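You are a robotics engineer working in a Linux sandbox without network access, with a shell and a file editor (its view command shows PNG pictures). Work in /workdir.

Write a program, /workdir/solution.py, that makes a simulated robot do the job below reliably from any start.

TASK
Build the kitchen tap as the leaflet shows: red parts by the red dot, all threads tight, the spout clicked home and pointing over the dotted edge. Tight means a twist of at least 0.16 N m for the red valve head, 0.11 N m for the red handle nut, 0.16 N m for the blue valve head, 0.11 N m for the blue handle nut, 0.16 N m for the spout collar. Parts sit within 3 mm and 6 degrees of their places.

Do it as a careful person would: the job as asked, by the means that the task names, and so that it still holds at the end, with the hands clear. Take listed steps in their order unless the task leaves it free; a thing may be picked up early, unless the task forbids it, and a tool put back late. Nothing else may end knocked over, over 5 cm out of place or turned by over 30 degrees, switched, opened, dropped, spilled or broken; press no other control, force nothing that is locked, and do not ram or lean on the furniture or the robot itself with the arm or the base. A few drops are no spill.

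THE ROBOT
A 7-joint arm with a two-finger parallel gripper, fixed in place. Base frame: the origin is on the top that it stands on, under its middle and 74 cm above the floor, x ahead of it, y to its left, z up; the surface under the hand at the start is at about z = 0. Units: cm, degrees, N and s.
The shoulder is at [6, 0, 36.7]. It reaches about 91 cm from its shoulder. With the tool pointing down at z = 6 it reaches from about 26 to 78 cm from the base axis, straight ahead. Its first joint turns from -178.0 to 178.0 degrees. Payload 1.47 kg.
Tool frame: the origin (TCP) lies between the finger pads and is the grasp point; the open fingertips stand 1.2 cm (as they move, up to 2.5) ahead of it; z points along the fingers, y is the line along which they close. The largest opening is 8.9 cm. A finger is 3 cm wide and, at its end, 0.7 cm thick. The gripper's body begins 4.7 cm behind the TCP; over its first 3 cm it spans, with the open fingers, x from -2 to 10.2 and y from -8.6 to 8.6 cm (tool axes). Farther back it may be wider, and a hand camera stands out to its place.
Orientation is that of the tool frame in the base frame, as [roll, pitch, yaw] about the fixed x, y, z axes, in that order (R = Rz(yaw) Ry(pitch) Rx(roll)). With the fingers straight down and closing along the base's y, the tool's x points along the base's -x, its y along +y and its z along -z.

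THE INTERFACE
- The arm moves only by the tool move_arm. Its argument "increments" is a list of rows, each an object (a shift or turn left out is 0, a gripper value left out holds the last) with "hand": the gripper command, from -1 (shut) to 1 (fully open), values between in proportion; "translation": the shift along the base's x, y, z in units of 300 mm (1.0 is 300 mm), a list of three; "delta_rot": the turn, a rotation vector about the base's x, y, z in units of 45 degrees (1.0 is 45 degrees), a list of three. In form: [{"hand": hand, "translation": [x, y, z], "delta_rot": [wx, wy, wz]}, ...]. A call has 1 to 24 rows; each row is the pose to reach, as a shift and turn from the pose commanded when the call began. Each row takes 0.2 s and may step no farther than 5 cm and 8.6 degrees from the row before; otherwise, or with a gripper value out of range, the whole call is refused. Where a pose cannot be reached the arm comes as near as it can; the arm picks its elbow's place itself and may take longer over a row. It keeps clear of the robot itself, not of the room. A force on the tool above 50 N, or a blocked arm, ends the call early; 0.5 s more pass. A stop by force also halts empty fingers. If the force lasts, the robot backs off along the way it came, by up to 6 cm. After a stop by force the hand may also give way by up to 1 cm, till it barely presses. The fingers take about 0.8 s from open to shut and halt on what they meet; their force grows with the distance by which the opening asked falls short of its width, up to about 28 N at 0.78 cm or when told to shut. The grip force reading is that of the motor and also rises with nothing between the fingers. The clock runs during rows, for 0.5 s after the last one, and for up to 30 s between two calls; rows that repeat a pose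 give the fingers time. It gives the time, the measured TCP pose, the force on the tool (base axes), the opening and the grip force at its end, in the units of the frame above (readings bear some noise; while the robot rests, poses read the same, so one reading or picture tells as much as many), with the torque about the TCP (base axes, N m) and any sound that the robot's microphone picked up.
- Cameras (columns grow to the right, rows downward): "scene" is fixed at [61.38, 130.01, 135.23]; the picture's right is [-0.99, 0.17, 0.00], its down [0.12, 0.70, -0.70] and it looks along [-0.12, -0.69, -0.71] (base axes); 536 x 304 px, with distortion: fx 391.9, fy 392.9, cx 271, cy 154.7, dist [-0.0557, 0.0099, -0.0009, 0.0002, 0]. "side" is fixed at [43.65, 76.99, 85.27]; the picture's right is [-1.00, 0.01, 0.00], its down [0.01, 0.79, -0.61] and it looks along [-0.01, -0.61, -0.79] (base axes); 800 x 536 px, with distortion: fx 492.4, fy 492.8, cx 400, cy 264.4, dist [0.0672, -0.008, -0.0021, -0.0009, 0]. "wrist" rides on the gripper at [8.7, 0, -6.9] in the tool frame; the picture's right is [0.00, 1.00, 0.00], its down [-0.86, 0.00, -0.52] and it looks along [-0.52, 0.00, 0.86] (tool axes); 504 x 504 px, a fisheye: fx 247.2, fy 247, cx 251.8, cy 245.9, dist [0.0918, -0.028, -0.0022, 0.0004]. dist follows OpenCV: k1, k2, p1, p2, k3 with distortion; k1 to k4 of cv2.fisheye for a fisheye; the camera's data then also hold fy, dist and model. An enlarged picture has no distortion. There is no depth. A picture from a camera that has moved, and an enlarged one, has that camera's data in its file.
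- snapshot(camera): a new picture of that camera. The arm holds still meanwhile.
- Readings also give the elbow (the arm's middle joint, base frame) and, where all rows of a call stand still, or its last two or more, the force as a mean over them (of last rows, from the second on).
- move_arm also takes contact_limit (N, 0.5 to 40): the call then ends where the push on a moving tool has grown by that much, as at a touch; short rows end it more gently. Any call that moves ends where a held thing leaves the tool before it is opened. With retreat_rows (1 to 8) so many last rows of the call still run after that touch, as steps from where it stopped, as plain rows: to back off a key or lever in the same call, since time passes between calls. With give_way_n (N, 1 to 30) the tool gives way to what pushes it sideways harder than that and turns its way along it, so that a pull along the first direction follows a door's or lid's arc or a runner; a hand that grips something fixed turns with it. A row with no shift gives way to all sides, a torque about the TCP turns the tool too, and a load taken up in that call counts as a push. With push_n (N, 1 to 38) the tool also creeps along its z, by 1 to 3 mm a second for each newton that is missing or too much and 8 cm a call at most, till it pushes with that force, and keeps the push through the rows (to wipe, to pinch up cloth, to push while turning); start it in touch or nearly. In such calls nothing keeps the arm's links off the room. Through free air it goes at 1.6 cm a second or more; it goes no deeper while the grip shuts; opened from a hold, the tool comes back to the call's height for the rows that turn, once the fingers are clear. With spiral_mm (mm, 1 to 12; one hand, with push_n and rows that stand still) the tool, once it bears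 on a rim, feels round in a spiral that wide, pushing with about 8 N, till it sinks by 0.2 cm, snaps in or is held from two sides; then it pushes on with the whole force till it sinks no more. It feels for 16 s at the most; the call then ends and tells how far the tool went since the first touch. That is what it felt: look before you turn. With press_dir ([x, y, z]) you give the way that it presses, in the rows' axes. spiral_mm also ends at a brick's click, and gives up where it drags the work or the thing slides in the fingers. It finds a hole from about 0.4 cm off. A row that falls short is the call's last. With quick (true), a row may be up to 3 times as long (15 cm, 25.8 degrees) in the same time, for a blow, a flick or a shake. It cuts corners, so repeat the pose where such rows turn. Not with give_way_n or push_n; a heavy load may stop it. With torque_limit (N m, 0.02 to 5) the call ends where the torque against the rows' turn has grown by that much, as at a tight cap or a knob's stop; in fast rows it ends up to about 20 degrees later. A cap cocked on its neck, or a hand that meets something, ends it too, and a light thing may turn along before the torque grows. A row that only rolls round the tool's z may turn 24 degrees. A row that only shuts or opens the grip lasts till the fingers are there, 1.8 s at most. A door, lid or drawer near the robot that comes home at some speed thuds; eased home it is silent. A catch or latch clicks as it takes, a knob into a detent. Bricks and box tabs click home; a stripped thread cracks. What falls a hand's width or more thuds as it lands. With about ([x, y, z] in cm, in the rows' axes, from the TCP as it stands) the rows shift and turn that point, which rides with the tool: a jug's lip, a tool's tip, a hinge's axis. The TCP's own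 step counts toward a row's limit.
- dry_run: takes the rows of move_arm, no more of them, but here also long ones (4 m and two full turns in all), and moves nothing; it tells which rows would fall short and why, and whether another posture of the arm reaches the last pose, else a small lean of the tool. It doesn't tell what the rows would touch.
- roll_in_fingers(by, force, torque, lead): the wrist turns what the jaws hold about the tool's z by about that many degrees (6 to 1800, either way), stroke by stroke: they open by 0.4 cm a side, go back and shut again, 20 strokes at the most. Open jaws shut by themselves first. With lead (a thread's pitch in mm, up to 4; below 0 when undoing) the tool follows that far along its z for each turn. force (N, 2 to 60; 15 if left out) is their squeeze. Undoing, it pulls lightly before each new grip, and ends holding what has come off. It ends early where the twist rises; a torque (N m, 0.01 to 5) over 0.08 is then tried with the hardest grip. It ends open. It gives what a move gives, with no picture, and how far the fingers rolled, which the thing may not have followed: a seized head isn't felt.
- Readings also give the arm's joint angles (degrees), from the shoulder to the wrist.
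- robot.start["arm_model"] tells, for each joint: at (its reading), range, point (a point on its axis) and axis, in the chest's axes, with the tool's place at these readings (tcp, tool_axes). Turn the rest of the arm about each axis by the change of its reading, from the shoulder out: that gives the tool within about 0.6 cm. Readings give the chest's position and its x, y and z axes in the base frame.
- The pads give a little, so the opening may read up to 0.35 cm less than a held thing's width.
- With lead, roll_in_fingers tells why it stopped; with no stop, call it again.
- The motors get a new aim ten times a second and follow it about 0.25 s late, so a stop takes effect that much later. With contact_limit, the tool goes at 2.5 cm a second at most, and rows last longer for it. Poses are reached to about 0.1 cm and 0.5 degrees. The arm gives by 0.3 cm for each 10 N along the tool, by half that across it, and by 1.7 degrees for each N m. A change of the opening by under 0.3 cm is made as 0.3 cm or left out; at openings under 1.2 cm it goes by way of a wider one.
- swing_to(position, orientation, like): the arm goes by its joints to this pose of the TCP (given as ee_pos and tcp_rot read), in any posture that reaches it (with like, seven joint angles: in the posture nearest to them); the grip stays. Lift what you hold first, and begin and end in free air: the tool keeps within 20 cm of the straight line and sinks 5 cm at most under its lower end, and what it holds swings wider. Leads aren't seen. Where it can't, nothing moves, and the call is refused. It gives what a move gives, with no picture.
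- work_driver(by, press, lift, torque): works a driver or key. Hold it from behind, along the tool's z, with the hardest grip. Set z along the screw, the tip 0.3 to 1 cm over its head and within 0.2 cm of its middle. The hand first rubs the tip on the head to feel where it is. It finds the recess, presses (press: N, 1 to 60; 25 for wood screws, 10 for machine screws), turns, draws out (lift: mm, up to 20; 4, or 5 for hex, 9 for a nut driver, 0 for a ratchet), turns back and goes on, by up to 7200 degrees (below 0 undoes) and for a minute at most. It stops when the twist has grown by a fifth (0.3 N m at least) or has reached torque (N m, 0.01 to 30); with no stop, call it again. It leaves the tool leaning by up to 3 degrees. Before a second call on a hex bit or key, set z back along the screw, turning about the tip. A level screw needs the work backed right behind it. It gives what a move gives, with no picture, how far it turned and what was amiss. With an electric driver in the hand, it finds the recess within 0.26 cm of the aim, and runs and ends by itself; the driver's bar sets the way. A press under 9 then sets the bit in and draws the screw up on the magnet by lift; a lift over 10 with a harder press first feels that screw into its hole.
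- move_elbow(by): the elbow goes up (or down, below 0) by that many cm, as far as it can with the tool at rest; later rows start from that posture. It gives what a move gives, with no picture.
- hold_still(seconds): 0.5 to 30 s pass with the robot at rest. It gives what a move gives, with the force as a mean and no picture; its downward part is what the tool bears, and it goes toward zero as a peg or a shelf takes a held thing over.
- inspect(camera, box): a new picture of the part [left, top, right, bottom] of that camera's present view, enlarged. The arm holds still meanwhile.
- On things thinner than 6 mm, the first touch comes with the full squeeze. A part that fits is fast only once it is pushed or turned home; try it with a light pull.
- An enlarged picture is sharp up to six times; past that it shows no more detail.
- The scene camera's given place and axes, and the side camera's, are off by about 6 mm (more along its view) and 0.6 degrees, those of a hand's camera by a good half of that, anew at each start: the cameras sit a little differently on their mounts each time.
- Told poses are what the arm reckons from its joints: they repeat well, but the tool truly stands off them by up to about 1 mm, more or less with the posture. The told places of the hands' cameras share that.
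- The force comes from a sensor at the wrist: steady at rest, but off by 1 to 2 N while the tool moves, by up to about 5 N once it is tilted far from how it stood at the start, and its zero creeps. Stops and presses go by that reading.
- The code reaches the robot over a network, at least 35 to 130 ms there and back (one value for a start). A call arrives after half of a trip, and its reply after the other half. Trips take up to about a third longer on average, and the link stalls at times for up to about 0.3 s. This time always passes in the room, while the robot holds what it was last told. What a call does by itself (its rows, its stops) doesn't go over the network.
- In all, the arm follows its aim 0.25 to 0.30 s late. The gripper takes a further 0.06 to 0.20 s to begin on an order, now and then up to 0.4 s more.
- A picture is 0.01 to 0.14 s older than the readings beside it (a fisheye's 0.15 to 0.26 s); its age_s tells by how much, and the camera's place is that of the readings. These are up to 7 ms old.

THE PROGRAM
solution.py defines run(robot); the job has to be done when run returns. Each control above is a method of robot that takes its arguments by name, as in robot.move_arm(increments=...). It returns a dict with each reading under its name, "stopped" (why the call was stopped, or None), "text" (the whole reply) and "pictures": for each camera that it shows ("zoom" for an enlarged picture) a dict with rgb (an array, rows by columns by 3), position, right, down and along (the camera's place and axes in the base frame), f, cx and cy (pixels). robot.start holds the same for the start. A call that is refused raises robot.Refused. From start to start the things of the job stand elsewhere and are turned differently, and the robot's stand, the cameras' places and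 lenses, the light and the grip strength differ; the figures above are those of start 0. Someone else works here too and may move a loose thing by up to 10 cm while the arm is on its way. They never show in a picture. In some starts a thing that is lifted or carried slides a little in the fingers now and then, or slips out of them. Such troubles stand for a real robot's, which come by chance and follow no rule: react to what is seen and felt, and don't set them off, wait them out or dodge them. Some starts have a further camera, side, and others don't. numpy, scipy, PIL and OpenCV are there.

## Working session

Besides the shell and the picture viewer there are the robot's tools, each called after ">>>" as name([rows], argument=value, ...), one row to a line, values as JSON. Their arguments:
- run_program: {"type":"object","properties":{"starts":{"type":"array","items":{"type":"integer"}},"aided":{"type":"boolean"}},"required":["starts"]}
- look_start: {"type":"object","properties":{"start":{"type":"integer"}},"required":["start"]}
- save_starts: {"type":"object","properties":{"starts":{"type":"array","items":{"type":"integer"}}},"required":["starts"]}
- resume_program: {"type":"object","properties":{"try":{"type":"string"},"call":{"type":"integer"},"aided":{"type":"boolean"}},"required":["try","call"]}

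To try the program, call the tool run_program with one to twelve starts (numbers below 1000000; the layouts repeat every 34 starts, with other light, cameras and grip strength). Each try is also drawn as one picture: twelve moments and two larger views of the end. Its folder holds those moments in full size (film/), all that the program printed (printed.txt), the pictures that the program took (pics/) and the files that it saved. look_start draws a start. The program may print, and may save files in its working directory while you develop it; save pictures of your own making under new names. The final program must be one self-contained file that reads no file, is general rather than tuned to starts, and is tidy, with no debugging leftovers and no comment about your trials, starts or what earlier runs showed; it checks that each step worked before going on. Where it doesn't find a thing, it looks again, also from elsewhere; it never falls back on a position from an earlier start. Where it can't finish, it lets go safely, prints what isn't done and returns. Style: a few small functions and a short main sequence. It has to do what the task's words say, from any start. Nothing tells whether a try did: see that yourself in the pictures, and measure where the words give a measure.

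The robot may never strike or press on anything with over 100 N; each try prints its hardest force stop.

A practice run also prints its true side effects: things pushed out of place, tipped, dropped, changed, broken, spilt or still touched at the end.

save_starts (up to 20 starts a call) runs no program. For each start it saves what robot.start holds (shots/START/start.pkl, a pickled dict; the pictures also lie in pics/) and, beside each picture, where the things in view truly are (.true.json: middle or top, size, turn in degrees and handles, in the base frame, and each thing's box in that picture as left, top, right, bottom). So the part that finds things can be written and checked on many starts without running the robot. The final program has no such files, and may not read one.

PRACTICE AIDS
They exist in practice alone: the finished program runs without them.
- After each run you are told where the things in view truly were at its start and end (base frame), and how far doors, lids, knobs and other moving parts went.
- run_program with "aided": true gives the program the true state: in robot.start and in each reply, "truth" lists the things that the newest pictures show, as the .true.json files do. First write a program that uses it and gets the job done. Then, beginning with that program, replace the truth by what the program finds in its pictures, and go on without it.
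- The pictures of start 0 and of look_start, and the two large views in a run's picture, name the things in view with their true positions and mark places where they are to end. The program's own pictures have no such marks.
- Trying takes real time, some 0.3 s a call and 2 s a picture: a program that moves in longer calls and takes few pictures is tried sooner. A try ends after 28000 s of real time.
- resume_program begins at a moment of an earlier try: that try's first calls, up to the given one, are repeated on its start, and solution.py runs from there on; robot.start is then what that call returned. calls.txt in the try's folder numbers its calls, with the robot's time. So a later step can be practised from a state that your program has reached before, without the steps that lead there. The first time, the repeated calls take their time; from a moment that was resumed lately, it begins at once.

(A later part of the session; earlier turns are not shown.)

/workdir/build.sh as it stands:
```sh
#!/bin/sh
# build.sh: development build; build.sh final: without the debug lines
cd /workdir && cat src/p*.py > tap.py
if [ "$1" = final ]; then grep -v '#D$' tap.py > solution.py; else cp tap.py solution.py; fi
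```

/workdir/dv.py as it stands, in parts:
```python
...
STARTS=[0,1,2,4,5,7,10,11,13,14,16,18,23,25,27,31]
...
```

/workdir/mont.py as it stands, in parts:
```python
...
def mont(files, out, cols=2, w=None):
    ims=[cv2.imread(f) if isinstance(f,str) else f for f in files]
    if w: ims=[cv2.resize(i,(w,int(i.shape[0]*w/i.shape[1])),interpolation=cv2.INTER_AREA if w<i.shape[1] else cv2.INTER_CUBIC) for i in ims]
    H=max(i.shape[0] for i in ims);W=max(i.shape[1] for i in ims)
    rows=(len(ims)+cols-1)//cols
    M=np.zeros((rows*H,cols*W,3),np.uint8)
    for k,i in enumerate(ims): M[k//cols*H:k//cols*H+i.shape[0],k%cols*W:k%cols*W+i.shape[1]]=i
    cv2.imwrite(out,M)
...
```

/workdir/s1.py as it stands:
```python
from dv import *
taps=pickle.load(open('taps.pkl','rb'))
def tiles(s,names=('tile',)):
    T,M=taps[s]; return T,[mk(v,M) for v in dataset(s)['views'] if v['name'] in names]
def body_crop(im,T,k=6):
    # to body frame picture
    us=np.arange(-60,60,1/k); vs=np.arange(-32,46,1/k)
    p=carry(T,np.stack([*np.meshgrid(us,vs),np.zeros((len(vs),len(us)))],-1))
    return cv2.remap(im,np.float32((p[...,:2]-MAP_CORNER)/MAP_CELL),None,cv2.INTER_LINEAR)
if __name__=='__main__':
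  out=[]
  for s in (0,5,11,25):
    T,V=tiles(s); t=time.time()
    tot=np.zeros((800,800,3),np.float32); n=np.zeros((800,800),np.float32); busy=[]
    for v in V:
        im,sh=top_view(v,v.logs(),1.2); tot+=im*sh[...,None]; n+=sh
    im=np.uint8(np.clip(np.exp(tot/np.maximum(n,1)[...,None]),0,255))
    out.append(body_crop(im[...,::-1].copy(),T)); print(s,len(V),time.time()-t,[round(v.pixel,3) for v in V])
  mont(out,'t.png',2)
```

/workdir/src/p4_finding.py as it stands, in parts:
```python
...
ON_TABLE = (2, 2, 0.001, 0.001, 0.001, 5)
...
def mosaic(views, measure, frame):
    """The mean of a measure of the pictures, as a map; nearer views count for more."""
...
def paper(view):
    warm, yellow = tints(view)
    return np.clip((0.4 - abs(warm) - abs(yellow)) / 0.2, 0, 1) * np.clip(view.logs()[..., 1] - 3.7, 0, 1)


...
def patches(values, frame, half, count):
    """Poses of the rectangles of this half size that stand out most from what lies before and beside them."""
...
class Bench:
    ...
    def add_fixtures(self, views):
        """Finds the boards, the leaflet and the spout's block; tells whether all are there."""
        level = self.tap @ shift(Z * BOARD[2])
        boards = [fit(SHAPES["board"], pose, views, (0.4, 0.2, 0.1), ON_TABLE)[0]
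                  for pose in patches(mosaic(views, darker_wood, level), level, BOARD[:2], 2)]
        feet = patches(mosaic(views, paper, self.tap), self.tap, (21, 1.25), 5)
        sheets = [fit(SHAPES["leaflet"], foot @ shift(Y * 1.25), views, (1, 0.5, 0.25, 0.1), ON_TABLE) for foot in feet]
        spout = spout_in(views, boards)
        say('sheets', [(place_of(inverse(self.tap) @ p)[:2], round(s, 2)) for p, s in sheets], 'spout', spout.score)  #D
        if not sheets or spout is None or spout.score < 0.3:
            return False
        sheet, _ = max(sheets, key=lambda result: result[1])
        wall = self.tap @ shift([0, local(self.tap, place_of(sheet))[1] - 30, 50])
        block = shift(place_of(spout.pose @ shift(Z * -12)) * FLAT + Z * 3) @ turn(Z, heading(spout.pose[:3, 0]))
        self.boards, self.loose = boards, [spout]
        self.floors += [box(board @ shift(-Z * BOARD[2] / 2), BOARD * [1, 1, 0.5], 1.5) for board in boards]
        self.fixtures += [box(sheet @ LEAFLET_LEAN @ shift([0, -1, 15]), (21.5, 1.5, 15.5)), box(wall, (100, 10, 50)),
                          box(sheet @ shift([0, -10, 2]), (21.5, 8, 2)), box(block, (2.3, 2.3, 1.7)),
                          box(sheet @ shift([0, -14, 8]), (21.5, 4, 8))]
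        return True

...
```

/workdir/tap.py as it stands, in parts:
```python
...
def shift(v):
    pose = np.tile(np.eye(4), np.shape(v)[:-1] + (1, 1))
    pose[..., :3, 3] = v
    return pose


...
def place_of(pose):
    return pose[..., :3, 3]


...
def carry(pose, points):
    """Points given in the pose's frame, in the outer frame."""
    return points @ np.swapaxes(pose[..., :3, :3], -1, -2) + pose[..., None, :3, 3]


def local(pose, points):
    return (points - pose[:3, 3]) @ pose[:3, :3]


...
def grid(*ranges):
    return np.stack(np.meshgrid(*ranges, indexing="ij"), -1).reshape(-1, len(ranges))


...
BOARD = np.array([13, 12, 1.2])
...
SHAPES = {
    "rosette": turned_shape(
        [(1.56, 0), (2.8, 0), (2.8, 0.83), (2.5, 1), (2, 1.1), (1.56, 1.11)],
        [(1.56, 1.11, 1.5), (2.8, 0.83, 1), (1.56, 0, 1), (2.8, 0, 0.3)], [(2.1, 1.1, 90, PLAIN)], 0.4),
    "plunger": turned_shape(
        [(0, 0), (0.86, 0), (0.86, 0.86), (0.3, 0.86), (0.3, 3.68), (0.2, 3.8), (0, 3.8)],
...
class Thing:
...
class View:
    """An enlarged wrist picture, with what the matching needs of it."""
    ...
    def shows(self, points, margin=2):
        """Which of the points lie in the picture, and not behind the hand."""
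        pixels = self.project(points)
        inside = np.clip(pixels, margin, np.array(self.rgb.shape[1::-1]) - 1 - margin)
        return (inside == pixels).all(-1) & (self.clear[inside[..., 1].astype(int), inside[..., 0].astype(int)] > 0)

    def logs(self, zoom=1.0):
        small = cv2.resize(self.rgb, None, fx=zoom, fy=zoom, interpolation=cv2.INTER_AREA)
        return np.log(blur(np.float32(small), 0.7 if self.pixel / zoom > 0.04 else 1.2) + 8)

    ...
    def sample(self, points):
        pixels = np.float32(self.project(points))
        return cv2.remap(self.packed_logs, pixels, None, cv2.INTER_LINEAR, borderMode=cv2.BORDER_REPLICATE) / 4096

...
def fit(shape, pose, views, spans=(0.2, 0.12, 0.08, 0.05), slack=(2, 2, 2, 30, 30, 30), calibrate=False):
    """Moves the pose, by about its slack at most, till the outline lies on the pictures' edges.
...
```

>>> run_program(starts=[0,13,11,12])

```text
start 0: the program crashed; ended at 94 s after 78 calls; force stops 0; side effects: none; picture: runs/013_start0/film.png
truly, at the start (base frame, cm): chrome rosette middle [41.8, 43.0, 0.6], turned 83.0 degrees; fibre gasket middle [52.5, 28.4, 2.2], turned -135.0 degrees; chrome rosette middle [26.9, 21.2, 0.6], turned 96.0 degrees; fibre gasket middle [47.2, 23.1, 2.2], turned -135.0 degrees; chrome rosette middle [50.9, 4.5, 1.8], turned 82.0 degrees; fibre gasket middle [41.9, 17.8, 2.2], turned -135.0 degrees; valve plunger middle [53.5, 12.5, 3.1], turned -144.0 degrees; chrome shroud middle [34.0, -25.3, 2.8], turned -157.0 degrees; cross handle middle [16.8, -18.5, 2.0], turned -135.0 degrees; valve plunger middle [51.9, 20.2, 3.1], turned -166.0 degrees; chrome shroud middle [10.2, -43.6, 3.3], turned 42.0 degrees; cross handle middle [10.5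, -24.9, 2.0], turned -135.0 degrees; red valve head middle [35.0, 4.5, 1.3], turned -82.0 degrees; red handle nut middle [28.6, -2.1, 0.8], turned -2.0 degrees; blue valve head middle [43.6, 12.4, 2.3], turned 52.0 degrees; blue handle nut middle [6.4, -18.0, 2.0], turned -135.0 degrees
truly, at the end (base frame, cm): chrome rosette middle [41.8, 43.0, 0.6], turned 83.0 degrees; fibre gasket middle [52.5, 28.4, 2.2], turned -135.0 degrees; chrome rosette middle [26.9, 21.2, 0.6], turned 96.0 degrees; fibre gasket middle [47.2, 23.1, 2.2], turned -135.0 degrees; chrome rosette middle [50.9, 4.5, 1.8], turned 82.0 degrees; fibre gasket middle [41.9, 17.8, 2.2], turned -135.0 degrees; valve plunger middle [53.5, 12.5, 3.1], turned -144.0 degrees; chrome shroud middle [34.0, -25.3, 2.8], turned -157.0 degrees; cross handle middle [16.8, -18.5, 2.0], turned -135.0 degrees; valve plunger middle [51.9, 20.2, 3.1], turned -166.0 degrees; chrome shroud middle [10.2, -43.6, 3.3], turned 42.0 degrees; cross handle middle [10.5, -24.9, 2.0], turned -135.0 degrees; red valve head middle [35.0, 4.5, 1.3], turned -82.0 degrees; red handle nut middle [28.6, -2.1, 0.8], turned -2.0 degrees; blue valve head middle [43.6, 12.4, 2.3], turned 52.0 degrees; spout collar middle [22.9, -36.2, 1.0], turned 36.0 degrees
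Traceback (most recent call last):
  File "solution.py", line 1671, in run
    fit_part(arm, bench, name, side)
    ~~~~~~~~^^^^^^^^^^^^^^^^^^^^^^^^
  File "solution.py", line 1641, in fit_part
    thing, views = find(arm, bench, name)
                   ~~~~^^^^^^^^^^^^^^^^^^
  File "solution.py", line 1255, in find
    views = examine(arm, bench, thing)
  File "solution.py", line 1230, in examine
    views = close_views(arm, bench, thing)
  File "solution.py", line 1210, in close_views
    if arm.can_follow(pose):
       ~~~~~~~~~~~~~~^^^^^^
  File "solution.py", line 1078, in can_follow
    return not self.robot.dry_run(increments=self.rows(poses))["would fall short"]
               ~~~~~~~~~~~~~~~~~~~~~~~~~~~~~~~~~~~~~~~~~~~~~~~^^^^^^^^^^^^^^^^^^^^
KeyError: 'would fall short'

start 13: the program crashed; ended at 99 s after 79 calls; force stops 0; side effects: none; picture: runs/013_start13/film.png
truly, at the start (base frame, cm): chrome rosette middle [70.7, 35.1, 1.8], turned 96.0 degrees; fibre gasket middle [66.0, 42.8, 2.2], turned -134.0 degrees; chrome rosette middle [73.2, 47.0, 1.2], turned 6.0 degrees; fibre gasket middle [60.9, 37.4, 2.2], turned -134.0 degrees; chrome rosette middle [42.5, 17.0, 0.6], turned 129.0 degrees; fibre gasket middle [55.7, 32.0, 2.2], turned -134.0 degrees; valve plunger middle [67.5, 29.4, 3.1], turned -159.0 degrees; chrome shroud middle [9.4, -19.9, 2.8], turned 129.0 degrees; cross handle middle [31.0, -4.4, 2.0], turned -135.0 degrees; valve plunger middle [64.0, 32.6, 3.1], turned -39.0 degrees; chrome shroud middle [44.1, -15.3, 2.8], turned -21.0 degrees; cross handle middle [24.6, -10.7, 2.0], turned -135.0 degrees; red valve head middle [51.1, 22.8, 1.3], turned 47.0 degrees; red handle nut middle [38.0, 8.1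, 0.8], turned 116.0 degrees; blue valve head middle [63.7, 23.9, 2.3], turned -79.0 degrees; blue handle nut middle [20.6, -3.9, 2.0], turned -135.0 degrees
truly, at the end (base frame, cm): chrome rosette middle [70.7, 35.1, 1.8], turned 96.0 degrees; fibre gasket middle [66.0, 42.8, 2.2], turned -134.0 degrees; chrome rosette middle [73.2, 47.0, 1.2], turned 6.0 degrees; fibre gasket middle [60.9, 37.4, 2.2], turned -134.0 degrees; chrome rosette middle [42.5, 17.0, 0.6], turned 129.0 degrees; fibre gasket middle [55.7, 32.0, 2.2], turned -134.0 degrees; valve plunger middle [67.5, 29.4, 3.1], turned -159.0 degrees; chrome shroud middle [9.4, -19.9, 2.8], turned 129.0 degrees; cross handle middle [31.0, -4.4, 2.0], turned -135.0 degrees; valve plunger middle [64.0, 32.6, 3.1], turned -39.0 degrees; chrome shroud middle [44.1, -15.3, 2.8], turned -21.0 degrees; cross handle middle [24.6, -10.7, 2.0], turned -135.0 degrees; red valve head middle [51.1, 22.8, 1.3], turned 47.0 degrees; red handle nut middle [38.0, 8.1, 0.8], turned 116.0 degrees; blue valve head middle [63.7, 23.9, 2.3], turned -79.0 degrees; blue handle nut middle [20.6, -3.9, 2.0], turned -135.0 degrees
Traceback (most recent call last):
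  File "solution.py", line 1671, in run
    fit_part(arm, bench, name, side)
    ~~~~~~~~^^^^^^^^^^^^^^^^^^^^^^^^
  File "solution.py", line 1641, in fit_part
    thing, views = find(arm, bench, name)
                   ~~~~^^^^^^^^^^^^^^^^^^
  File "solution.py", line 1255, in find
    views = examine(arm, bench, thing)
  File "solution.py", line 1230, in examine
    views = close_views(arm, bench, thing)
  File "solution.py", line 1210, in close_views
    if arm.can_follow(pose):
       ~~~~~~~~~~~~~~^^^^^^
  File "solution.py", line 1078, in can_follow
    return not self.robot.dry_run(increments=self.rows(poses))["would fall short"]
               ~~~~~~~~~~~~~~~~~~~~~~~~~~~~~~~~~~~~~~~~~~~~~~~^^^^^^^^^^^^^^^^^^^^
KeyError: 'would fall short'

start 11: the program crashed; ended at 106 s after 83 calls; force stops 0; side effects: none; picture: runs/013_start11/film.png
truly, at the start (base frame, cm): chrome rosette middle [32.3, 5.4, 1.8], turned -86.0 degrees; fibre gasket middle [17.0, 7.2, 2.2], turned -90.0 degrees; chrome rosette middle [35.9, 16.9, 0.6], turned -118.0 degrees; fibre gasket middle [17.0, -0.3, 2.2], turned -90.0 degrees; chrome rosette middle [11.8, -22.0, 0.6], turned -66.0 degrees; fibre gasket middle [17.0, -7.8, 2.2], turned -90.0 degrees; valve plunger middle [27.7, -4.6, 3.1], turned -21.0 degrees; chrome shroud middle [41.5, -63.1, 2.8], turned -123.0 degrees; cross handle middle [25.0, -51.2, 2.0], turned -90.0 degrees; valve plunger middle [23.7, -0.1, 3.1], turned 3.0 degrees; chrome shroud middle [40.4, -46.0, 2.1], turned 126.0 degrees; cross handle middle [25.0, -60.2, 2.0], turned -90.0 degrees; red valve head middle [22.6, 16.3, 1.3], turned 167.0 degrees; red handle nut middle [20.4, -76.6, 0.8], turned 5.0 degrees; blue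 valve head middle [25.0, -9.5, 4.5], turned -90.0 degrees; blue handle nut middle [17.3, -58.2, 2.0], turned -90.0 degrees
truly, at the end (base frame, cm): chrome rosette middle [32.3, 5.4, 1.8], turned -86.0 degrees; fibre gasket middle [17.0, 7.2, 2.2], turned -90.0 degrees; chrome rosette middle [35.9, 16.9, 0.6], turned -118.0 degrees; fibre gasket middle [17.0, -0.3, 2.2], turned -90.0 degrees; chrome rosette middle [11.8, -22.0, 0.6], turned -66.0 degrees; fibre gasket middle [17.0, -7.8, 2.2], turned -90.0 degrees; valve plunger middle [27.7, -4.6, 3.1], turned -21.0 degrees; chrome shroud middle [41.5, -63.1, 2.8], turned -123.0 degrees; cross handle middle [25.0, -51.2, 2.0], turned -90.0 degrees; valve plunger middle [23.7, -0.1, 3.1], turned 3.0 degrees; chrome shroud middle [40.4, -46.0, 2.1], turned 126.0 degrees; cross handle middle [25.0, -60.2, 2.0], turned -90.0 degrees; red valve head middle [22.6, 16.3, 1.3], turned 167.0 degrees; red handle nut middle [20.4, -76.6, 0.8], turned 5.0 degrees; blue valve head middle [25.0, -9.5, 4.5], turned -90.0 degrees; blue handle nut middle [17.3, -58.2, 2.0], turned -90.0 degrees
Traceback (most recent call last):
  File "solution.py", line 1671, in run
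    fit_part(arm, bench, name, side)
    ~~~~~~~~^^^^^^^^^^^^^^^^^^^^^^^^
  File "solution.py", line 1641, in fit_part
    thing, views = find(arm, bench, name)
                   ~~~~^^^^^^^^^^^^^^^^^^
  File "solution.py", line 1255, in find
    views = examine(arm, bench, thing)
  File "solution.py", line 1230, in examine
    views = close_views(arm, bench, thing)
  File "solution.py", line 1210, in close_views
    if arm.can_follow(pose):
       ~~~~~~~~~~~~~~^^^^^^
  File "solution.py", line 1078, in can_follow
    return not self.robot.dry_run(increments=self.rows(poses))["would fall short"]
               ~~~~~~~~~~~~~~~~~~~~~~~~~~~~~~~~~~~~~~~~~~~~~~~^^^^^^^^^^^^^^^^^^^^
KeyError: 'would fall short'

start 12: the program crashed; ended at 95 s after 79 calls; force stops 0; side effects: none; picture: runs/013_start12/film.png
truly, at the start (base frame, cm): chrome rosette middle [32.3, 63.0, 1.8], turned -15.0 degrees; fibre gasket middle [17.0, 67.2, 2.2], turned -90.0 degrees; chrome rosette middle [0.9, 71.5, 0.6], turned 41.0 degrees; fibre gasket middle [17.0, 59.7, 2.2], turned -90.0 degrees; chrome rosette middle [4.0, 48.8, 0.6], turned 64.0 degrees; fibre gasket middle [17.0, 52.2, 2.2], turned -90.0 degrees; valve plunger middle [25.0, 62.9, 3.1], turned -90.0 degrees; chrome shroud middle [40.7, -5.4, 2.8], turned -157.0 degrees; cross handle middle [25.0, 8.8, 2.0], turned -90.0 degrees; valve plunger middle [25.0, 56.5, 3.1], turned -90.0 degrees; chrome shroud middle [35.2, 9.8, 4.0], turned 83.0 degrees; cross handle middle [25.0, -0.2, 2.0], turned -90.0 degrees; red valve head middle [26.4, 77.1, 1.3], turned -88.0 degrees; red handle nut middle [41.4, 4.4, 0.8], turned -51.0 degrees; blue valve head middle [25.0, 50.5, 4.5], turned -90.0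 degrees; blue handle nut middle [17.3, 1.8, 2.0], turned -90.0 degrees
truly, at the end (base frame, cm): chrome rosette middle [32.3, 63.0, 1.8], turned -15.0 degrees; fibre gasket middle [17.0, 67.2, 2.2], turned -90.0 degrees; chrome rosette middle [0.9, 71.5, 0.6], turned 41.0 degrees; fibre gasket middle [17.0, 59.7, 2.2], turned -90.0 degrees; chrome rosette middle [4.0, 48.8, 0.6], turned 64.0 degrees; fibre gasket middle [17.0, 52.2, 2.2], turned -90.0 degrees; valve plunger middle [25.0, 62.9, 3.1], turned -90.0 degrees; chrome shroud middle [40.7, -5.4, 2.8], turned -157.0 degrees; cross handle middle [25.0, 8.8, 2.0], turned -90.0 degrees; valve plunger middle [25.0, 56.5, 3.1], turned -90.0 degrees; chrome shroud middle [35.2, 9.8, 4.0], turned 83.0 degrees; cross handle middle [25.0, -0.2, 2.0], turned -90.0 degrees; red valve head middle [26.4, 77.1, 1.3], turned -88.0 degrees; red handle nut middle [41.4, 4.4, 0.8], turned -51.0 degrees; blue valve head middle [25.0, 50.5, 4.5], turned -90.0 degrees; blue handle nut middle [17.3, 1.8, 2.0], turned -90.0 degrees
Traceback (most recent call last):
  File "solution.py", line 1671, in run
    fit_part(arm, bench, name, side)
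    ~~~~~~~~^^^^^^^^^^^^^^^^^^^^^^^^
  File "solution.py", line 1641, in fit_part
    thing, views = find(arm, bench, name)
                   ~~~~^^^^^^^^^^^^^^^^^^
  File "solution.py", line 1255, in find
    views = examine(arm, bench, thing)
  File "solution.py", line 1230, in examine
    views = close_views(arm, bench, thing)
  File "solution.py", line 1210, in close_views
    if arm.can_follow(pose):
       ~~~~~~~~~~~~~~^^^^^^
  File "solution.py", line 1078, in can_follow
    return not self.robot.dry_run(increments=self.rows(poses))["would fall short"]
               ~~~~~~~~~~~~~~~~~~~~~~~~~~~~~~~~~~~~~~~~~~~~~~~^^^^^^^^^^^^^^^^^^^^
KeyError: 'would fall short'
```

```bash
cd /workdir; grep -rn "dry_run" lib0.py runs/0*/solution.py 2>/dev/null | grep -v "runs/013" | cut -c1-260 | sort -u -t: -k3 | head -5; grep -rh -i "short\|reach" runs/00*/printed.txt runs/01[0-2]*/printed.txt runs/0*/log.txt 2>/dev/null | cut -c1-300 | sort | uniq | head -12; tail -3 runs/013_start0/calls.txt | cut -c1-400; cat runs/013_start*/log.txt | cut -c1-900
```

```text
runs/004_start0/solution.py:12:        d=robot.dry_run(increments=rows)
  down 720.8 [34.73 19.68 25.97] F [0.3, 0.3, -0.2] T [-0.05, 0.06, -0.02] open 7.2 0.0 q3,7 [54.8, 175.6] | None | out of reach, approached as far as the arm can: row 1 (row 1: the arm would meet the robot's body; short by 0.4 cm and 1.0 degrees)
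  down 745.7 [34.73 19.68 25.95] F [0.2, 0.2, -0.2] T [-0.05, 0.05, -0.02] open 4.59 0.1 q3,7 [54.8, 175.5] | None | out of reach, approached as far as the arm can: row 1 (row 1: the arm would meet the robot's body; short by 0.5 cm and 1.0 degrees)
  down 773.7 [25.95  1.2  15.48] F [0.1, 0.3, -0.1] T [-0.05, 0.05, -0.03] open 5.15 0.1 q3,7 [22.5, 69.1] | None | out of reach, approached as far as the arm can: row 1 (row 1: the arm would meet the robot's body; short by 0.4 cm and 2.0 degrees)
  elbow 170.2 [32.07 11.05 22.02] F [-0.1, 0.0, -1.0] T [-0.01, -0.01, -0.02] open 2.72 27.7 [38.5, -29.3, -16.6, 162.2, -11.4, 46.6, 9.2] | None | out of reach, approached as far as the arm can: row 1
  put 731.9 [34.73 19.68 25.96] F [0.3, 0.3, -0.3] T [-0.06, 0.05, -0.02] open 0.0 21.1 q3,7 [54.8, 175.6] | None | out of reach, approached as far as the arm can: row 3 (row 3: the arm would meet the robot's body; short by 0.2 cm and 4.0 degrees)
  put 757.8 [34.73 19.68 25.95] F [0.2, 0.2, -0.2] T [-0.04, 0.04, -0.02] open 0.0 22.8 q3,7 [54.8, 175.5] | None | out of reach, approached as far as the arm can: row 3 (row 3: the arm would meet the robot's body; short by 0.2 cm and 4.0 degrees)
14 -20 3 would fall short: row 3 (row 3: the arm would meet the robot's body; short by 11.9 cm and 50.0 degrees; no clear posture reaches the last pose from here; it does with the tool turned by [-20.0, 21.0, 7.0] degrees about the base axes) ['stopped', 'text', 'would fall short', 'pictures']
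14 -40 3 would fall short: row 3 (row 3: the arm would meet the robot's body; short by 11.4 cm and 48.0 degrees; another posture of the arm reaches the last pose) ['stopped', 'text', 'would fall short', 'pictures']
14 0 3 would fall short: row 2, 3 (row 2: joint 4 at its end (1 is at the shoulder); short by 3.4 cm and 14.0 degrees; no clear posture reaches the last pose from here) ['stopped', 'text', 'would fall short', 'pictures']
17 -20 3 every row is in reach 
17 -40 3 every row is in reach 
17 0 3 would fall short: row 2, 3 (row 2: joint 4 at its end (1 is at the shoulder); short by 1.3 cm and 5.0 degrees; no clear posture reaches the last pose from here; it does with the tool turned by [-21.0, 21.0, 0.0] degrees about the base axes) 
76 63.7 s inspect
77 63.8 s inspect
78 93.8 s dry_run
tap seen 0.57
tap [36.92 -8.56 -0.  ] 44.45 0.69
sheets [(array([-3.83,  8.46]), 0.13)] spout 0.51
places 79 [('spout', [-38.3, -1.6, 14.7], 2, 0.51), ('shroud', [-43.8, -6.2, 3.2], 21, 0.37), ('rosette', [40.0, 33.2, 0.7], 3, 0.36), ('rosette', [19.2, -0.3, 1.6], 0, 0.36), ('red nut', [-1.3, 10.3, 0.5], 2, 0.47), ('gasket', [37.3, 15.5, 1.9], 3, 0.43), ('gasket', [22.2, 15.6, 1.8], 5, 0.43), ('gasket', [29.7, 15.6, 1.9], 5, 0.4), ('rosette', [14.0, 28.6, 0.3], 2, 0.31), ('plunger', [26.7, 3.6, 2.9], 1, 0.34), ('blue head', [19.7, 10.1, 2.0], 100, 0.28), ('plunger', [31.1, 10.2, 3.2], 0, 0.33), ('shroud', [-41.1, -5.9, 5.3], 25, 0.27), ('collar', [-29.8, -10.1, 1.1], 15, 0.32), ('blue nut', [-28.4, 14.8, 1.8], 25, 0.32), ('handle', [-30.3, 7.0, 1.7], 4, 0.32)]
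== rosette -1 clock 63.3 real 268
tap seen 0.13
tap seen 0.12
tap seen 0.44
tap [ 32.12 -29.98  -0.  ] 90.25 0.58
sheets [(array([ 30.7 , -11.08]), 0.58), (array([-2.15,  8.35]), 0.15), (array([38.23, 61.06]), 0.0), (array([-68.15,  37.75]), 0.07), (array([-67.17,  37.57]), 0.08)] spout 0.41
places 37 [('spout', [-38.4, -1.1, 14.6], 1, 0.41), ('rosette', [8.0, 20.3, 0.6], 1, 0.58), ('red nut', [-46.6, 11.9, 0.7], 15, 0.71), ('shroud', [-32.9, -9.9, 2.8], 13, 0.48), ('rosette', [35.5, -0.2, 1.7], 2, 0.49), ('handle', [-30.1, 7.3, 2.0], 8, 0.61), ('gasket', [29.7, 15.2, 2.1], 0, 0.56), ('blue head', [20.5, 7.1, 4.5], 0, 0.35), ('gasket', [22.2, 15.2, 2.1], 2, 0.48), ('plunger', [25.6, 4.6, 3.0], 1, 0.41), ('gasket', [37.2, 15.2, 2.1], 0, 0.46), ('rosette', [47.0, -3.9, 0.5], 6, 0.35), ('red head', [46.4, 9.5, 1.2], 97, 0.32), ('blue nut', [-28.2, 15.0, 2.0], 17, 0.45), ('handle', [-21.2, 7.3, 1.9], 3, 0.43), ('collar', [-43.7, 4.8, 1.8], 25, 0.32), ('plunger', [30.0, 8.5, 2.9], 1, 0.31), ('shroud', [-16.3, -8.5, 1.7], 90, 0.29)]
== rosette -1 clock 74.7 real 257
tap seen 0.13
tap seen 0.52
tap [32.18 30.01  0.  ] 89.85 0.67
sheets [(array([28.73, -9.12]), 0.46), (array([0.08, 8.39]), 0.17), (array([-40.81,  60.38]), -0.0), (array([-38.09,  61.45]), -0.0)] spout 0.53
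places 37 [('spout', [-38.3, -1.2, 14.7], 1, 0.53), ('rosette', [18.8, 28.4, 0.5], 1, 0.59), ('rosette', [41.6, 31.5, 0.4], 1, 0.55), ('shroud', [-20.2, -3.1, 4.0], 1, 0.49), ('plunger', [32.9, 7.5, 2.7], 2, 0.57), ('plunger', [26.7, 7.3, 3.2], 7, 0.57), ('gasket', [37.2, 15.4, 1.9], 4, 0.64), ('rosette', [33.0, 0.0, 1.8], 177, 0.61), ('shroud', [-35.4, -8.4, 2.7], 1, 0.44), ('gasket', [22.2, 15.3, 2.2], 1, 0.58), ('gasket', [29.7, 15.5, 1.9], 10, 0.57), ('collar', [-47.1, -0.9, 0.9], 1, 0.48), ('red head', [47.1, 5.7, 1.2], 95, 0.35), ('red nut', [-25.6, -9.3, 0.8], 6, 0.45), ('blue head', [20.5, 7.3, 4.5], 0, 0.3), ('blue nut', [-28.2, 15.0, 2.0], 27, 0.4), ('handle', [-21.2, 7.1, 1.9], 3, 0.38), ('handle', [-30.2, 7.2, 1.8], 3, 0.35)]
== rosette -1 clock 64.4 real 236
tap seen 0.22
tap seen 0.49
tap [51.06  5.54  0.  ] 44.55 0.69
sheets [(array([28.92, -9.98]), 0.5), (array([-2.7 ,  8.26]), 0.11), (array([-44.08,  57.01]), -0.0)] spout 0.48
places 37 [('spout', [-38.3, -1.4, 14.8], 1, 0.48), ('rosette', [34.7, 7.1, 1.8], 1, 0.59), ('plunger', [28.2, 10.1, 3.1], 1, 0.61), ('plunger', [28.4, 5.3, 3.2], 1, 0.59), ('shroud', [-19.9, -10.3, 2.6], 4, 0.46), ('gasket', [36.9, 16.0, 1.7], 2, 0.63), ('gasket', [29.4, 15.7, 2.2], 4, 0.61), ('blue head', [21.8, 4.1, 2.2], 105, 0.43), ('gasket', [21.8, 15.6, 2.0], 5, 0.58), ('rosette', [44.6, 13.5, 2.0], 15, 0.43), ('rosette', [2.0, 14.2, 0.5], 1, 0.4), ('red nut', [-7.5, 10.9, 0.8], 22, 0.47), ('red head', [12.2, 12.1, 1.2], 97, 0.32), ('shroud', [-47.4, 11.2, 2.8], 3, 0.32), ('handle', [-30.3, 6.9, 1.9], 4, 0.4), ('handle', [-21.3, 6.8, 1.8], 9, 0.4), ('collar', [-44.9, -0.2, 0.8], 6, 0.31), ('blue nut', [-28.3, 14.7, 1.8], 8, 0.33)]
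== rosette -1 clock 68.3 real 242
```

```bash
cd /workdir; sed -i 's/return not self.robot.dry_run(increments=self.rows(poses))\["would fall short"\]/return "would fall short" not in self.robot.dry_run(increments=self.rows(poses))/' src/p5_arm.py; cat >> dv.py <<'E'
def unpack(d):
    v=View.__new__(View); v.pose,v.f,v.centre,v.pixel=d['pose'],d['f'],d['centre'],d['pixel']; v.rgb=cv2.imdecode(d['jpg'],1)
    v.clear=np.unpackbits(d['clear'])[:v.rgb.shape[0]*v.rgb.shape[1]].reshape(v.rgb.shape[:2]); v.told=v.pose; return v
def survey_of(run,n=1):
    T,V=pickle.load(open(f'/workdir/runs/{run}/survey{n}.pkl','rb')); return T,[unpack(d) for d in V]
def kept(run,n):
    d=pickle.load(open(f'/workdir/runs/{run}/k/{n:03d}.pkl','rb')); return Thing(d['name'],d['pose']),unpack(d['v'])
E
./build.sh; cat > s14.py <<'E'
from dv import *
T,V=survey_of(sys.argv[1]); print(len(V),[round(v.pixel,3) for v in V])
mont([(v.rgb*(.6+.4*v.clear[...,None])).astype(np.uint8)[...,::-1] for v in V],'t.png',7,230)
E
./py s14.py 013_start0
```

```text
31 [0.087, 0.077, 0.088, 0.092, 0.112, 0.084, 0.089, 0.075, 0.129, 0.095, 0.137, 0.104, 0.149, 0.107, 0.088, 0.074, 0.124, 0.091, 0.258, 0.121, 0.087, 0.083, 0.077, 0.116, 0.124, 0.184, 0.08, 0.076, 0.096, 0.087, 0.093]
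```

View /workdir/t.png

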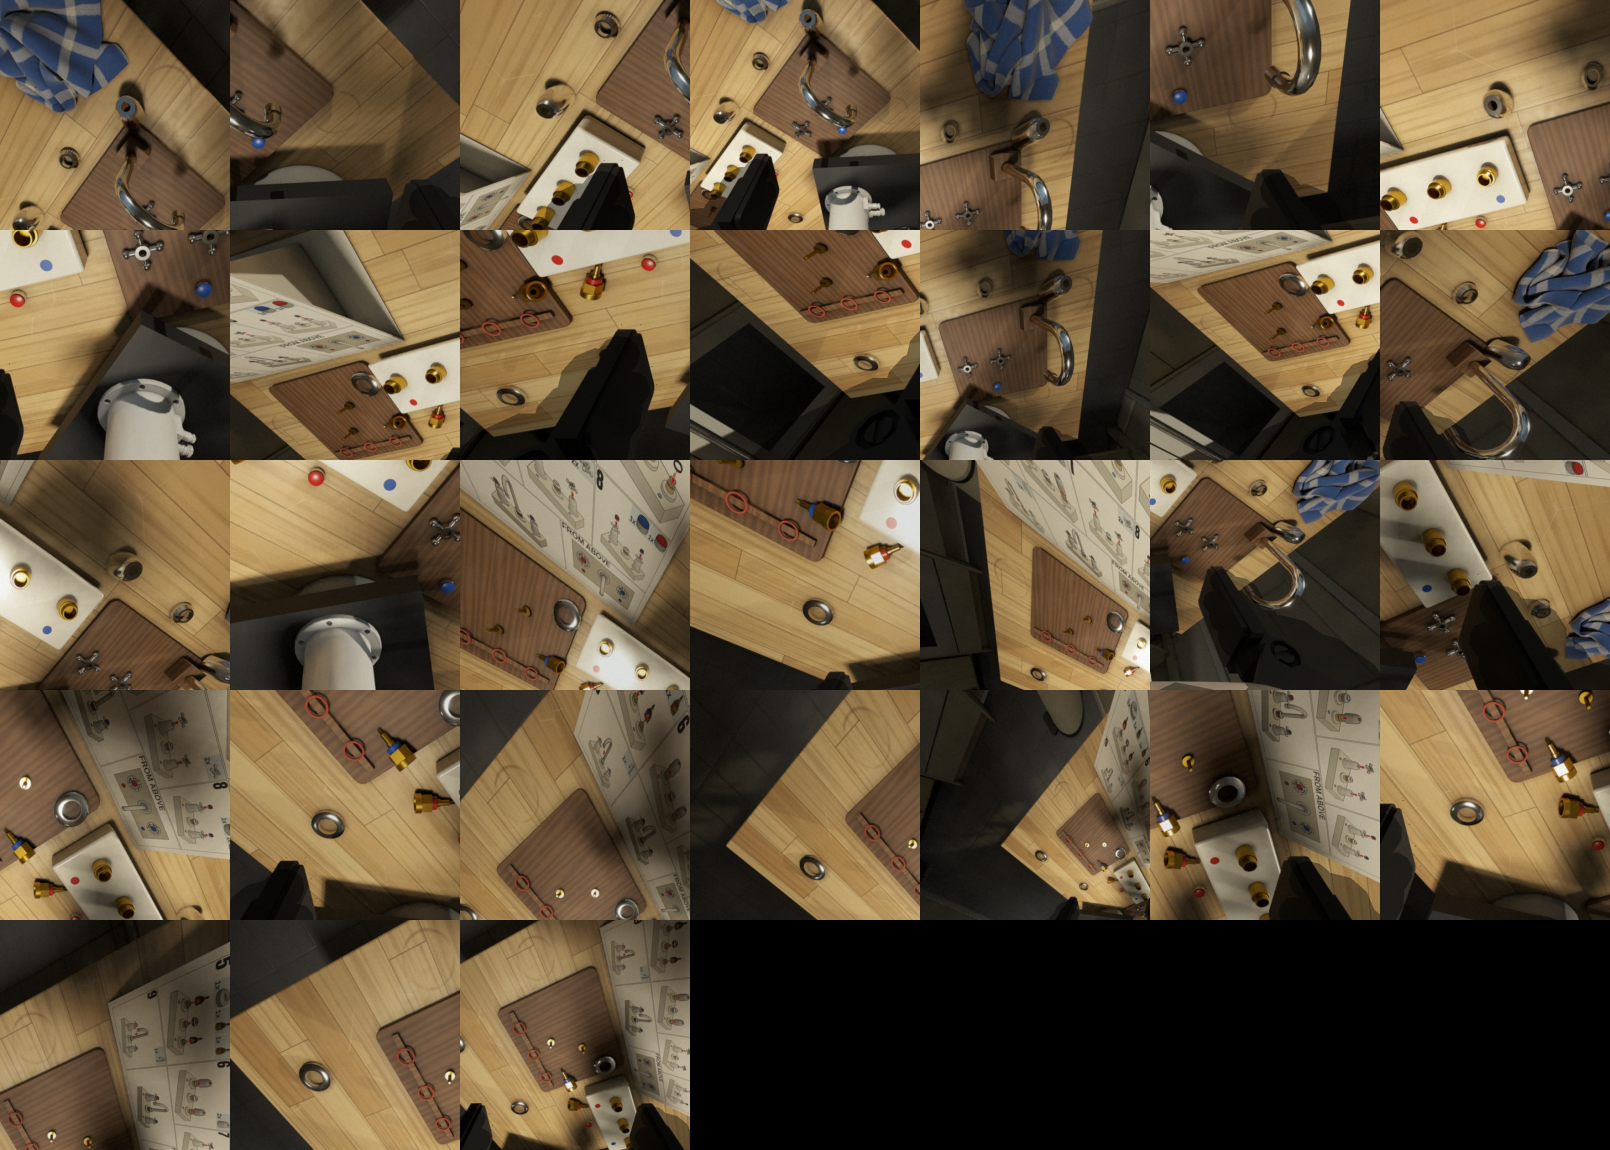

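```bash
cd /workdir; cat > s15.py <<'E'
from s1 import *
def data():
    for r in sorted(glob.glob('runs/013*')): yield (r[5:],*survey_of(r[5:]))
    for s in STARTS: yield (s,*tiles(s))
if __name__=='__main__':
  for n,T,V in data():
    out=[]
    for name,pts in (('deck',grid([-4.5,4.5],[-2,1,4],[4.5])),('leaf',grid([20,25,30,35],[-16,-18],[0])*[1,1,0]+[0,0,9]),('table',grid([-12,-6,0,6,12],[11,14],[0])),('board',grid([-26,-33,24,34],[2,12],[1.2]))):
        P=carry(T,pts); L=np.vstack([v.sample(P[None])[0][v.shows(P)] for v in V]); L=np.median(np.column_stack([L[:,0]-L[:,1],L[:,1]-L[:,2],L[:,1]]),0); out.append(L)
    print(n,*out)
E
./py s15.py
```

```text
013_start0 [0.05 0.13 5.22] [0.07 0.16 4.95] [0.19 0.39 5.04] [0.27 0.32 4.42]
013_start11 [0.04 0.09 5.5 ] [0.06 0.11 5.41] [0.15 0.3  5.34] [0.25 0.27 4.74]
013_start12 [0.05 0.04 5.28] [0.11 0.12 4.71] [0.2 0.3 5.1] [0.27 0.2  4.4 ]
013_start13 [0.02 0.08 5.42] [0.03 0.12 5.18] [0.13 0.28 5.17] [0.24 0.28 4.56]
0 [0.02 0.08 5.41] [0.06 0.14 5.19] [0.17 0.37 5.09] [0.27 0.32 4.58]
1 [0.   0.03 5.42] [0.01 0.06 5.2 ] [0.09 0.22 5.22] [0.18 0.18 4.73]
2 [0.02 0.03 5.4 ] [0.04 0.09 5.15] [0.13 0.26 5.19] [0.23 0.22 4.61]
4 [0.   0.   5.57] [0.05 0.05 5.43] [0.13 0.24 5.43] [0.25 0.18 4.88]
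5 [0.02 0.02 5.44] [0.05 0.07 5.11] [0.16 0.29 5.03] [0.25 0.21 4.57]
7 [0.04 0.03 5.4 ] [0.06 0.06 5.07] [0.13 0.2  5.21] [0.24 0.17 4.67]
10 [0.04 0.04 5.47] [0.07 0.12 5.1 ] [0.16 0.28 5.21] [0.27 0.25 4.64]
11 [0.02 0.07 5.55] [0.06 0.11 5.39] [0.14 0.3  5.35] [0.26 0.27 4.82]
13 [0.01 0.06 5.4 ] [0.02 0.1  5.29] [0.1  0.25 5.26] [0.24 0.26 4.66]
14 [0.02 0.03 5.49] [0.04 0.06 5.21] [0.13 0.22 5.18] [0.24 0.21 4.69]
16 [0.04 0.05 5.34] [0.07 0.1  5.05] [0.15 0.26 5.1 ] [0.27 0.22 4.59]
18 [-0.01  0.01  5.42] [0.02 0.05 5.18] [0.11 0.24 5.19] [0.21 0.19 4.61]
23 [0.05 0.04 5.45] [0.08 0.06 5.21] [0.19 0.26 4.88] [0.27 0.21 4.5 ]
25 [0.01 0.05 5.53] [0.03 0.09 5.24] [0.14 0.29 5.23] [0.22 0.21 4.57]
27 [-0.01  0.01  5.46] [0.01 0.04 5.14] [0.11 0.21 5.22] [0.21 0.17 4.58]
31 [0.03 0.02 5.44] [0.05 0.05 5.08] [0.15 0.23 5.17] [0.23 0.16 4.51]
```

```bash
cd /workdir; python3 - <<'E'
p='/workdir/src/p4_finding.py'; s=open(p).read()
s=s.replace("return np.clip((0.4 - abs(warm) - abs(yellow)) / 0.2, 0, 1) * np.clip(view.logs()[..., 1] - 3.7, 0, 1)","return np.clip((0.6 - abs(warm + yellow)) / 0.4, 0, 1.3) * np.clip(view.logs()[..., 1] - 3.5, 0, 1)")
s=s.replace("""        if not sheets or spout is None or spout.score < 0.3:
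            return False
        sheet, _ = max(sheets, key=lambda result: result[1])
""","""        sheet, score = max(sheets, key=lambda result: result[1], default=(None, 0))
        if score < 0.27 or len(boards) < 2 or spout is None or spout.score < 0.3:
            return False
""")
open(p,'w').write(s)
E
./build.sh; cat > s16.py <<'E'
from s15 import *
for n,T,V in data():
    feet = patches(mosaic(V, paper, T), T, (21, 1.25), 5)
    sheets = [fit(SHAPES["leaflet"], foot @ shift(Y * 1.25), V, (1, 0.5, 0.25, 0.1), ON_TABLE) for foot in feet]
    level = T @ shift(Z * BOARD[2]); B=[fit(SHAPES["board"], pose, V, (0.4, 0.2, 0.1), ON_TABLE) for pose in patches(mosaic(V, darker_wood, level), level, BOARD[:2], 2)]
    print(n,[(local(T,place_of(p))[:2].round().tolist(),round(s,2)) for p,s in sheets if s>.18],[(local(T,place_of(p))[:2].round(1).tolist(),round(s,2)) for p,s in B])
E
./py s16.py
```

```text
013_start0 [([27.0, -7.0], 0.31)] [([29.7, 6.8], 0.69), ([-29.8, 6.3], 0.27)]
013_start11 [([31.0, -11.0], 0.58)] [([29.7, 6.6], 0.64), ([-29.7, 6.7], 0.72)]
013_start12 [([30.0, -9.0], 0.44)] [([29.8, 6.8], 0.81), ([-29.6, 6.7], 0.57)]
013_start13 [([29.0, -10.0], 0.5)] [([-29.7, 6.4], 0.28), ([29.6, 7.1], 0.73)]
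0 [([27.0, -7.0], 0.49)] [([29.8, 6.7], 0.62), ([-29.6, 6.5], 0.42)]
1 [([28.0, -12.0], 0.35)] [([-29.7, 6.5], 0.59), ([29.6, 6.8], 0.44)]
2 [([25.0, -10.0], 0.24)] [([29.8, 6.8], 0.56), ([-29.7, 6.5], 0.36)]
4 [([26.0, -11.0], 0.83)] [([29.7, 6.7], 0.59), ([-29.7, 6.7], 0.41)]
5 [([28.0, -9.0], 0.21)] [([29.4, 7.9], 0.52), ([-29.7, 6.6], 0.54)]
7 [([29.0, -11.0], 0.28)] [([29.6, 6.7], 0.74), ([-29.7, 6.7], 0.58)]
10 [([28.0, -9.0], 0.28)] [([29.7, 6.7], 0.72), ([-32.7, 6.7], 0.46)]
11 [([31.0, -11.0], 0.35)] [([29.7, 6.7], 0.46), ([-29.6, 6.6], 0.61)]
13 [([29.0, -10.0], 0.31)] [([29.6, 7.1], 0.71), ([-29.7, 6.5], 0.63)]
14 [([31.0, -10.0], 0.22), ([-3.0, 8.0], 0.22)] [([29.7, 6.6], 0.52), ([-29.7, 6.3], 0.39)]
16 [([28.0, -12.0], 0.37)] [([-29.5, 6.6], 0.67), ([29.7, 6.7], 0.53)]
18 [([30.0, -8.0], 0.51)] [([29.7, 6.7], 0.74), ([-29.7, 6.7], 0.51)]
23 [([28.0, -8.0], 0.51)] [([29.3, 8.0], 0.65), ([-29.7, 14.5], 0.27)]
25 [([29.0, -9.0], 0.34)] [([29.5, 6.8], 0.19), ([-29.7, 6.4], 0.45)]
27 [([28.0, -13.0], 0.59)] [([29.8, 6.7], 0.8), ([-29.6, 6.6], 0.62)]
31 [([26.0, -12.0], 0.64)] [([29.7, 6.6], 0.8), ([-30.0, 6.0], 0.39)]
```

```bash
cd /workdir; python3 - <<'E'
p='/workdir/src/p4_finding.py'; s=open(p).read()
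s=s.replace("""        feet = patches(mosaic(views, paper, self.tap), self.tap, (21, 1.25), 5)
""","""        feet = [foot for foot in patches(mosaic(views, paper, self.tap), self.tap, (21, 1.25), 5)
                if local(self.tap, place_of(foot))[1] < 0]
""")
s=s.replace("if score < 0.27 or","if score < 0.18 or")
open(p,'w').write(s)
E
./build.sh
```

```text
(no output)
```

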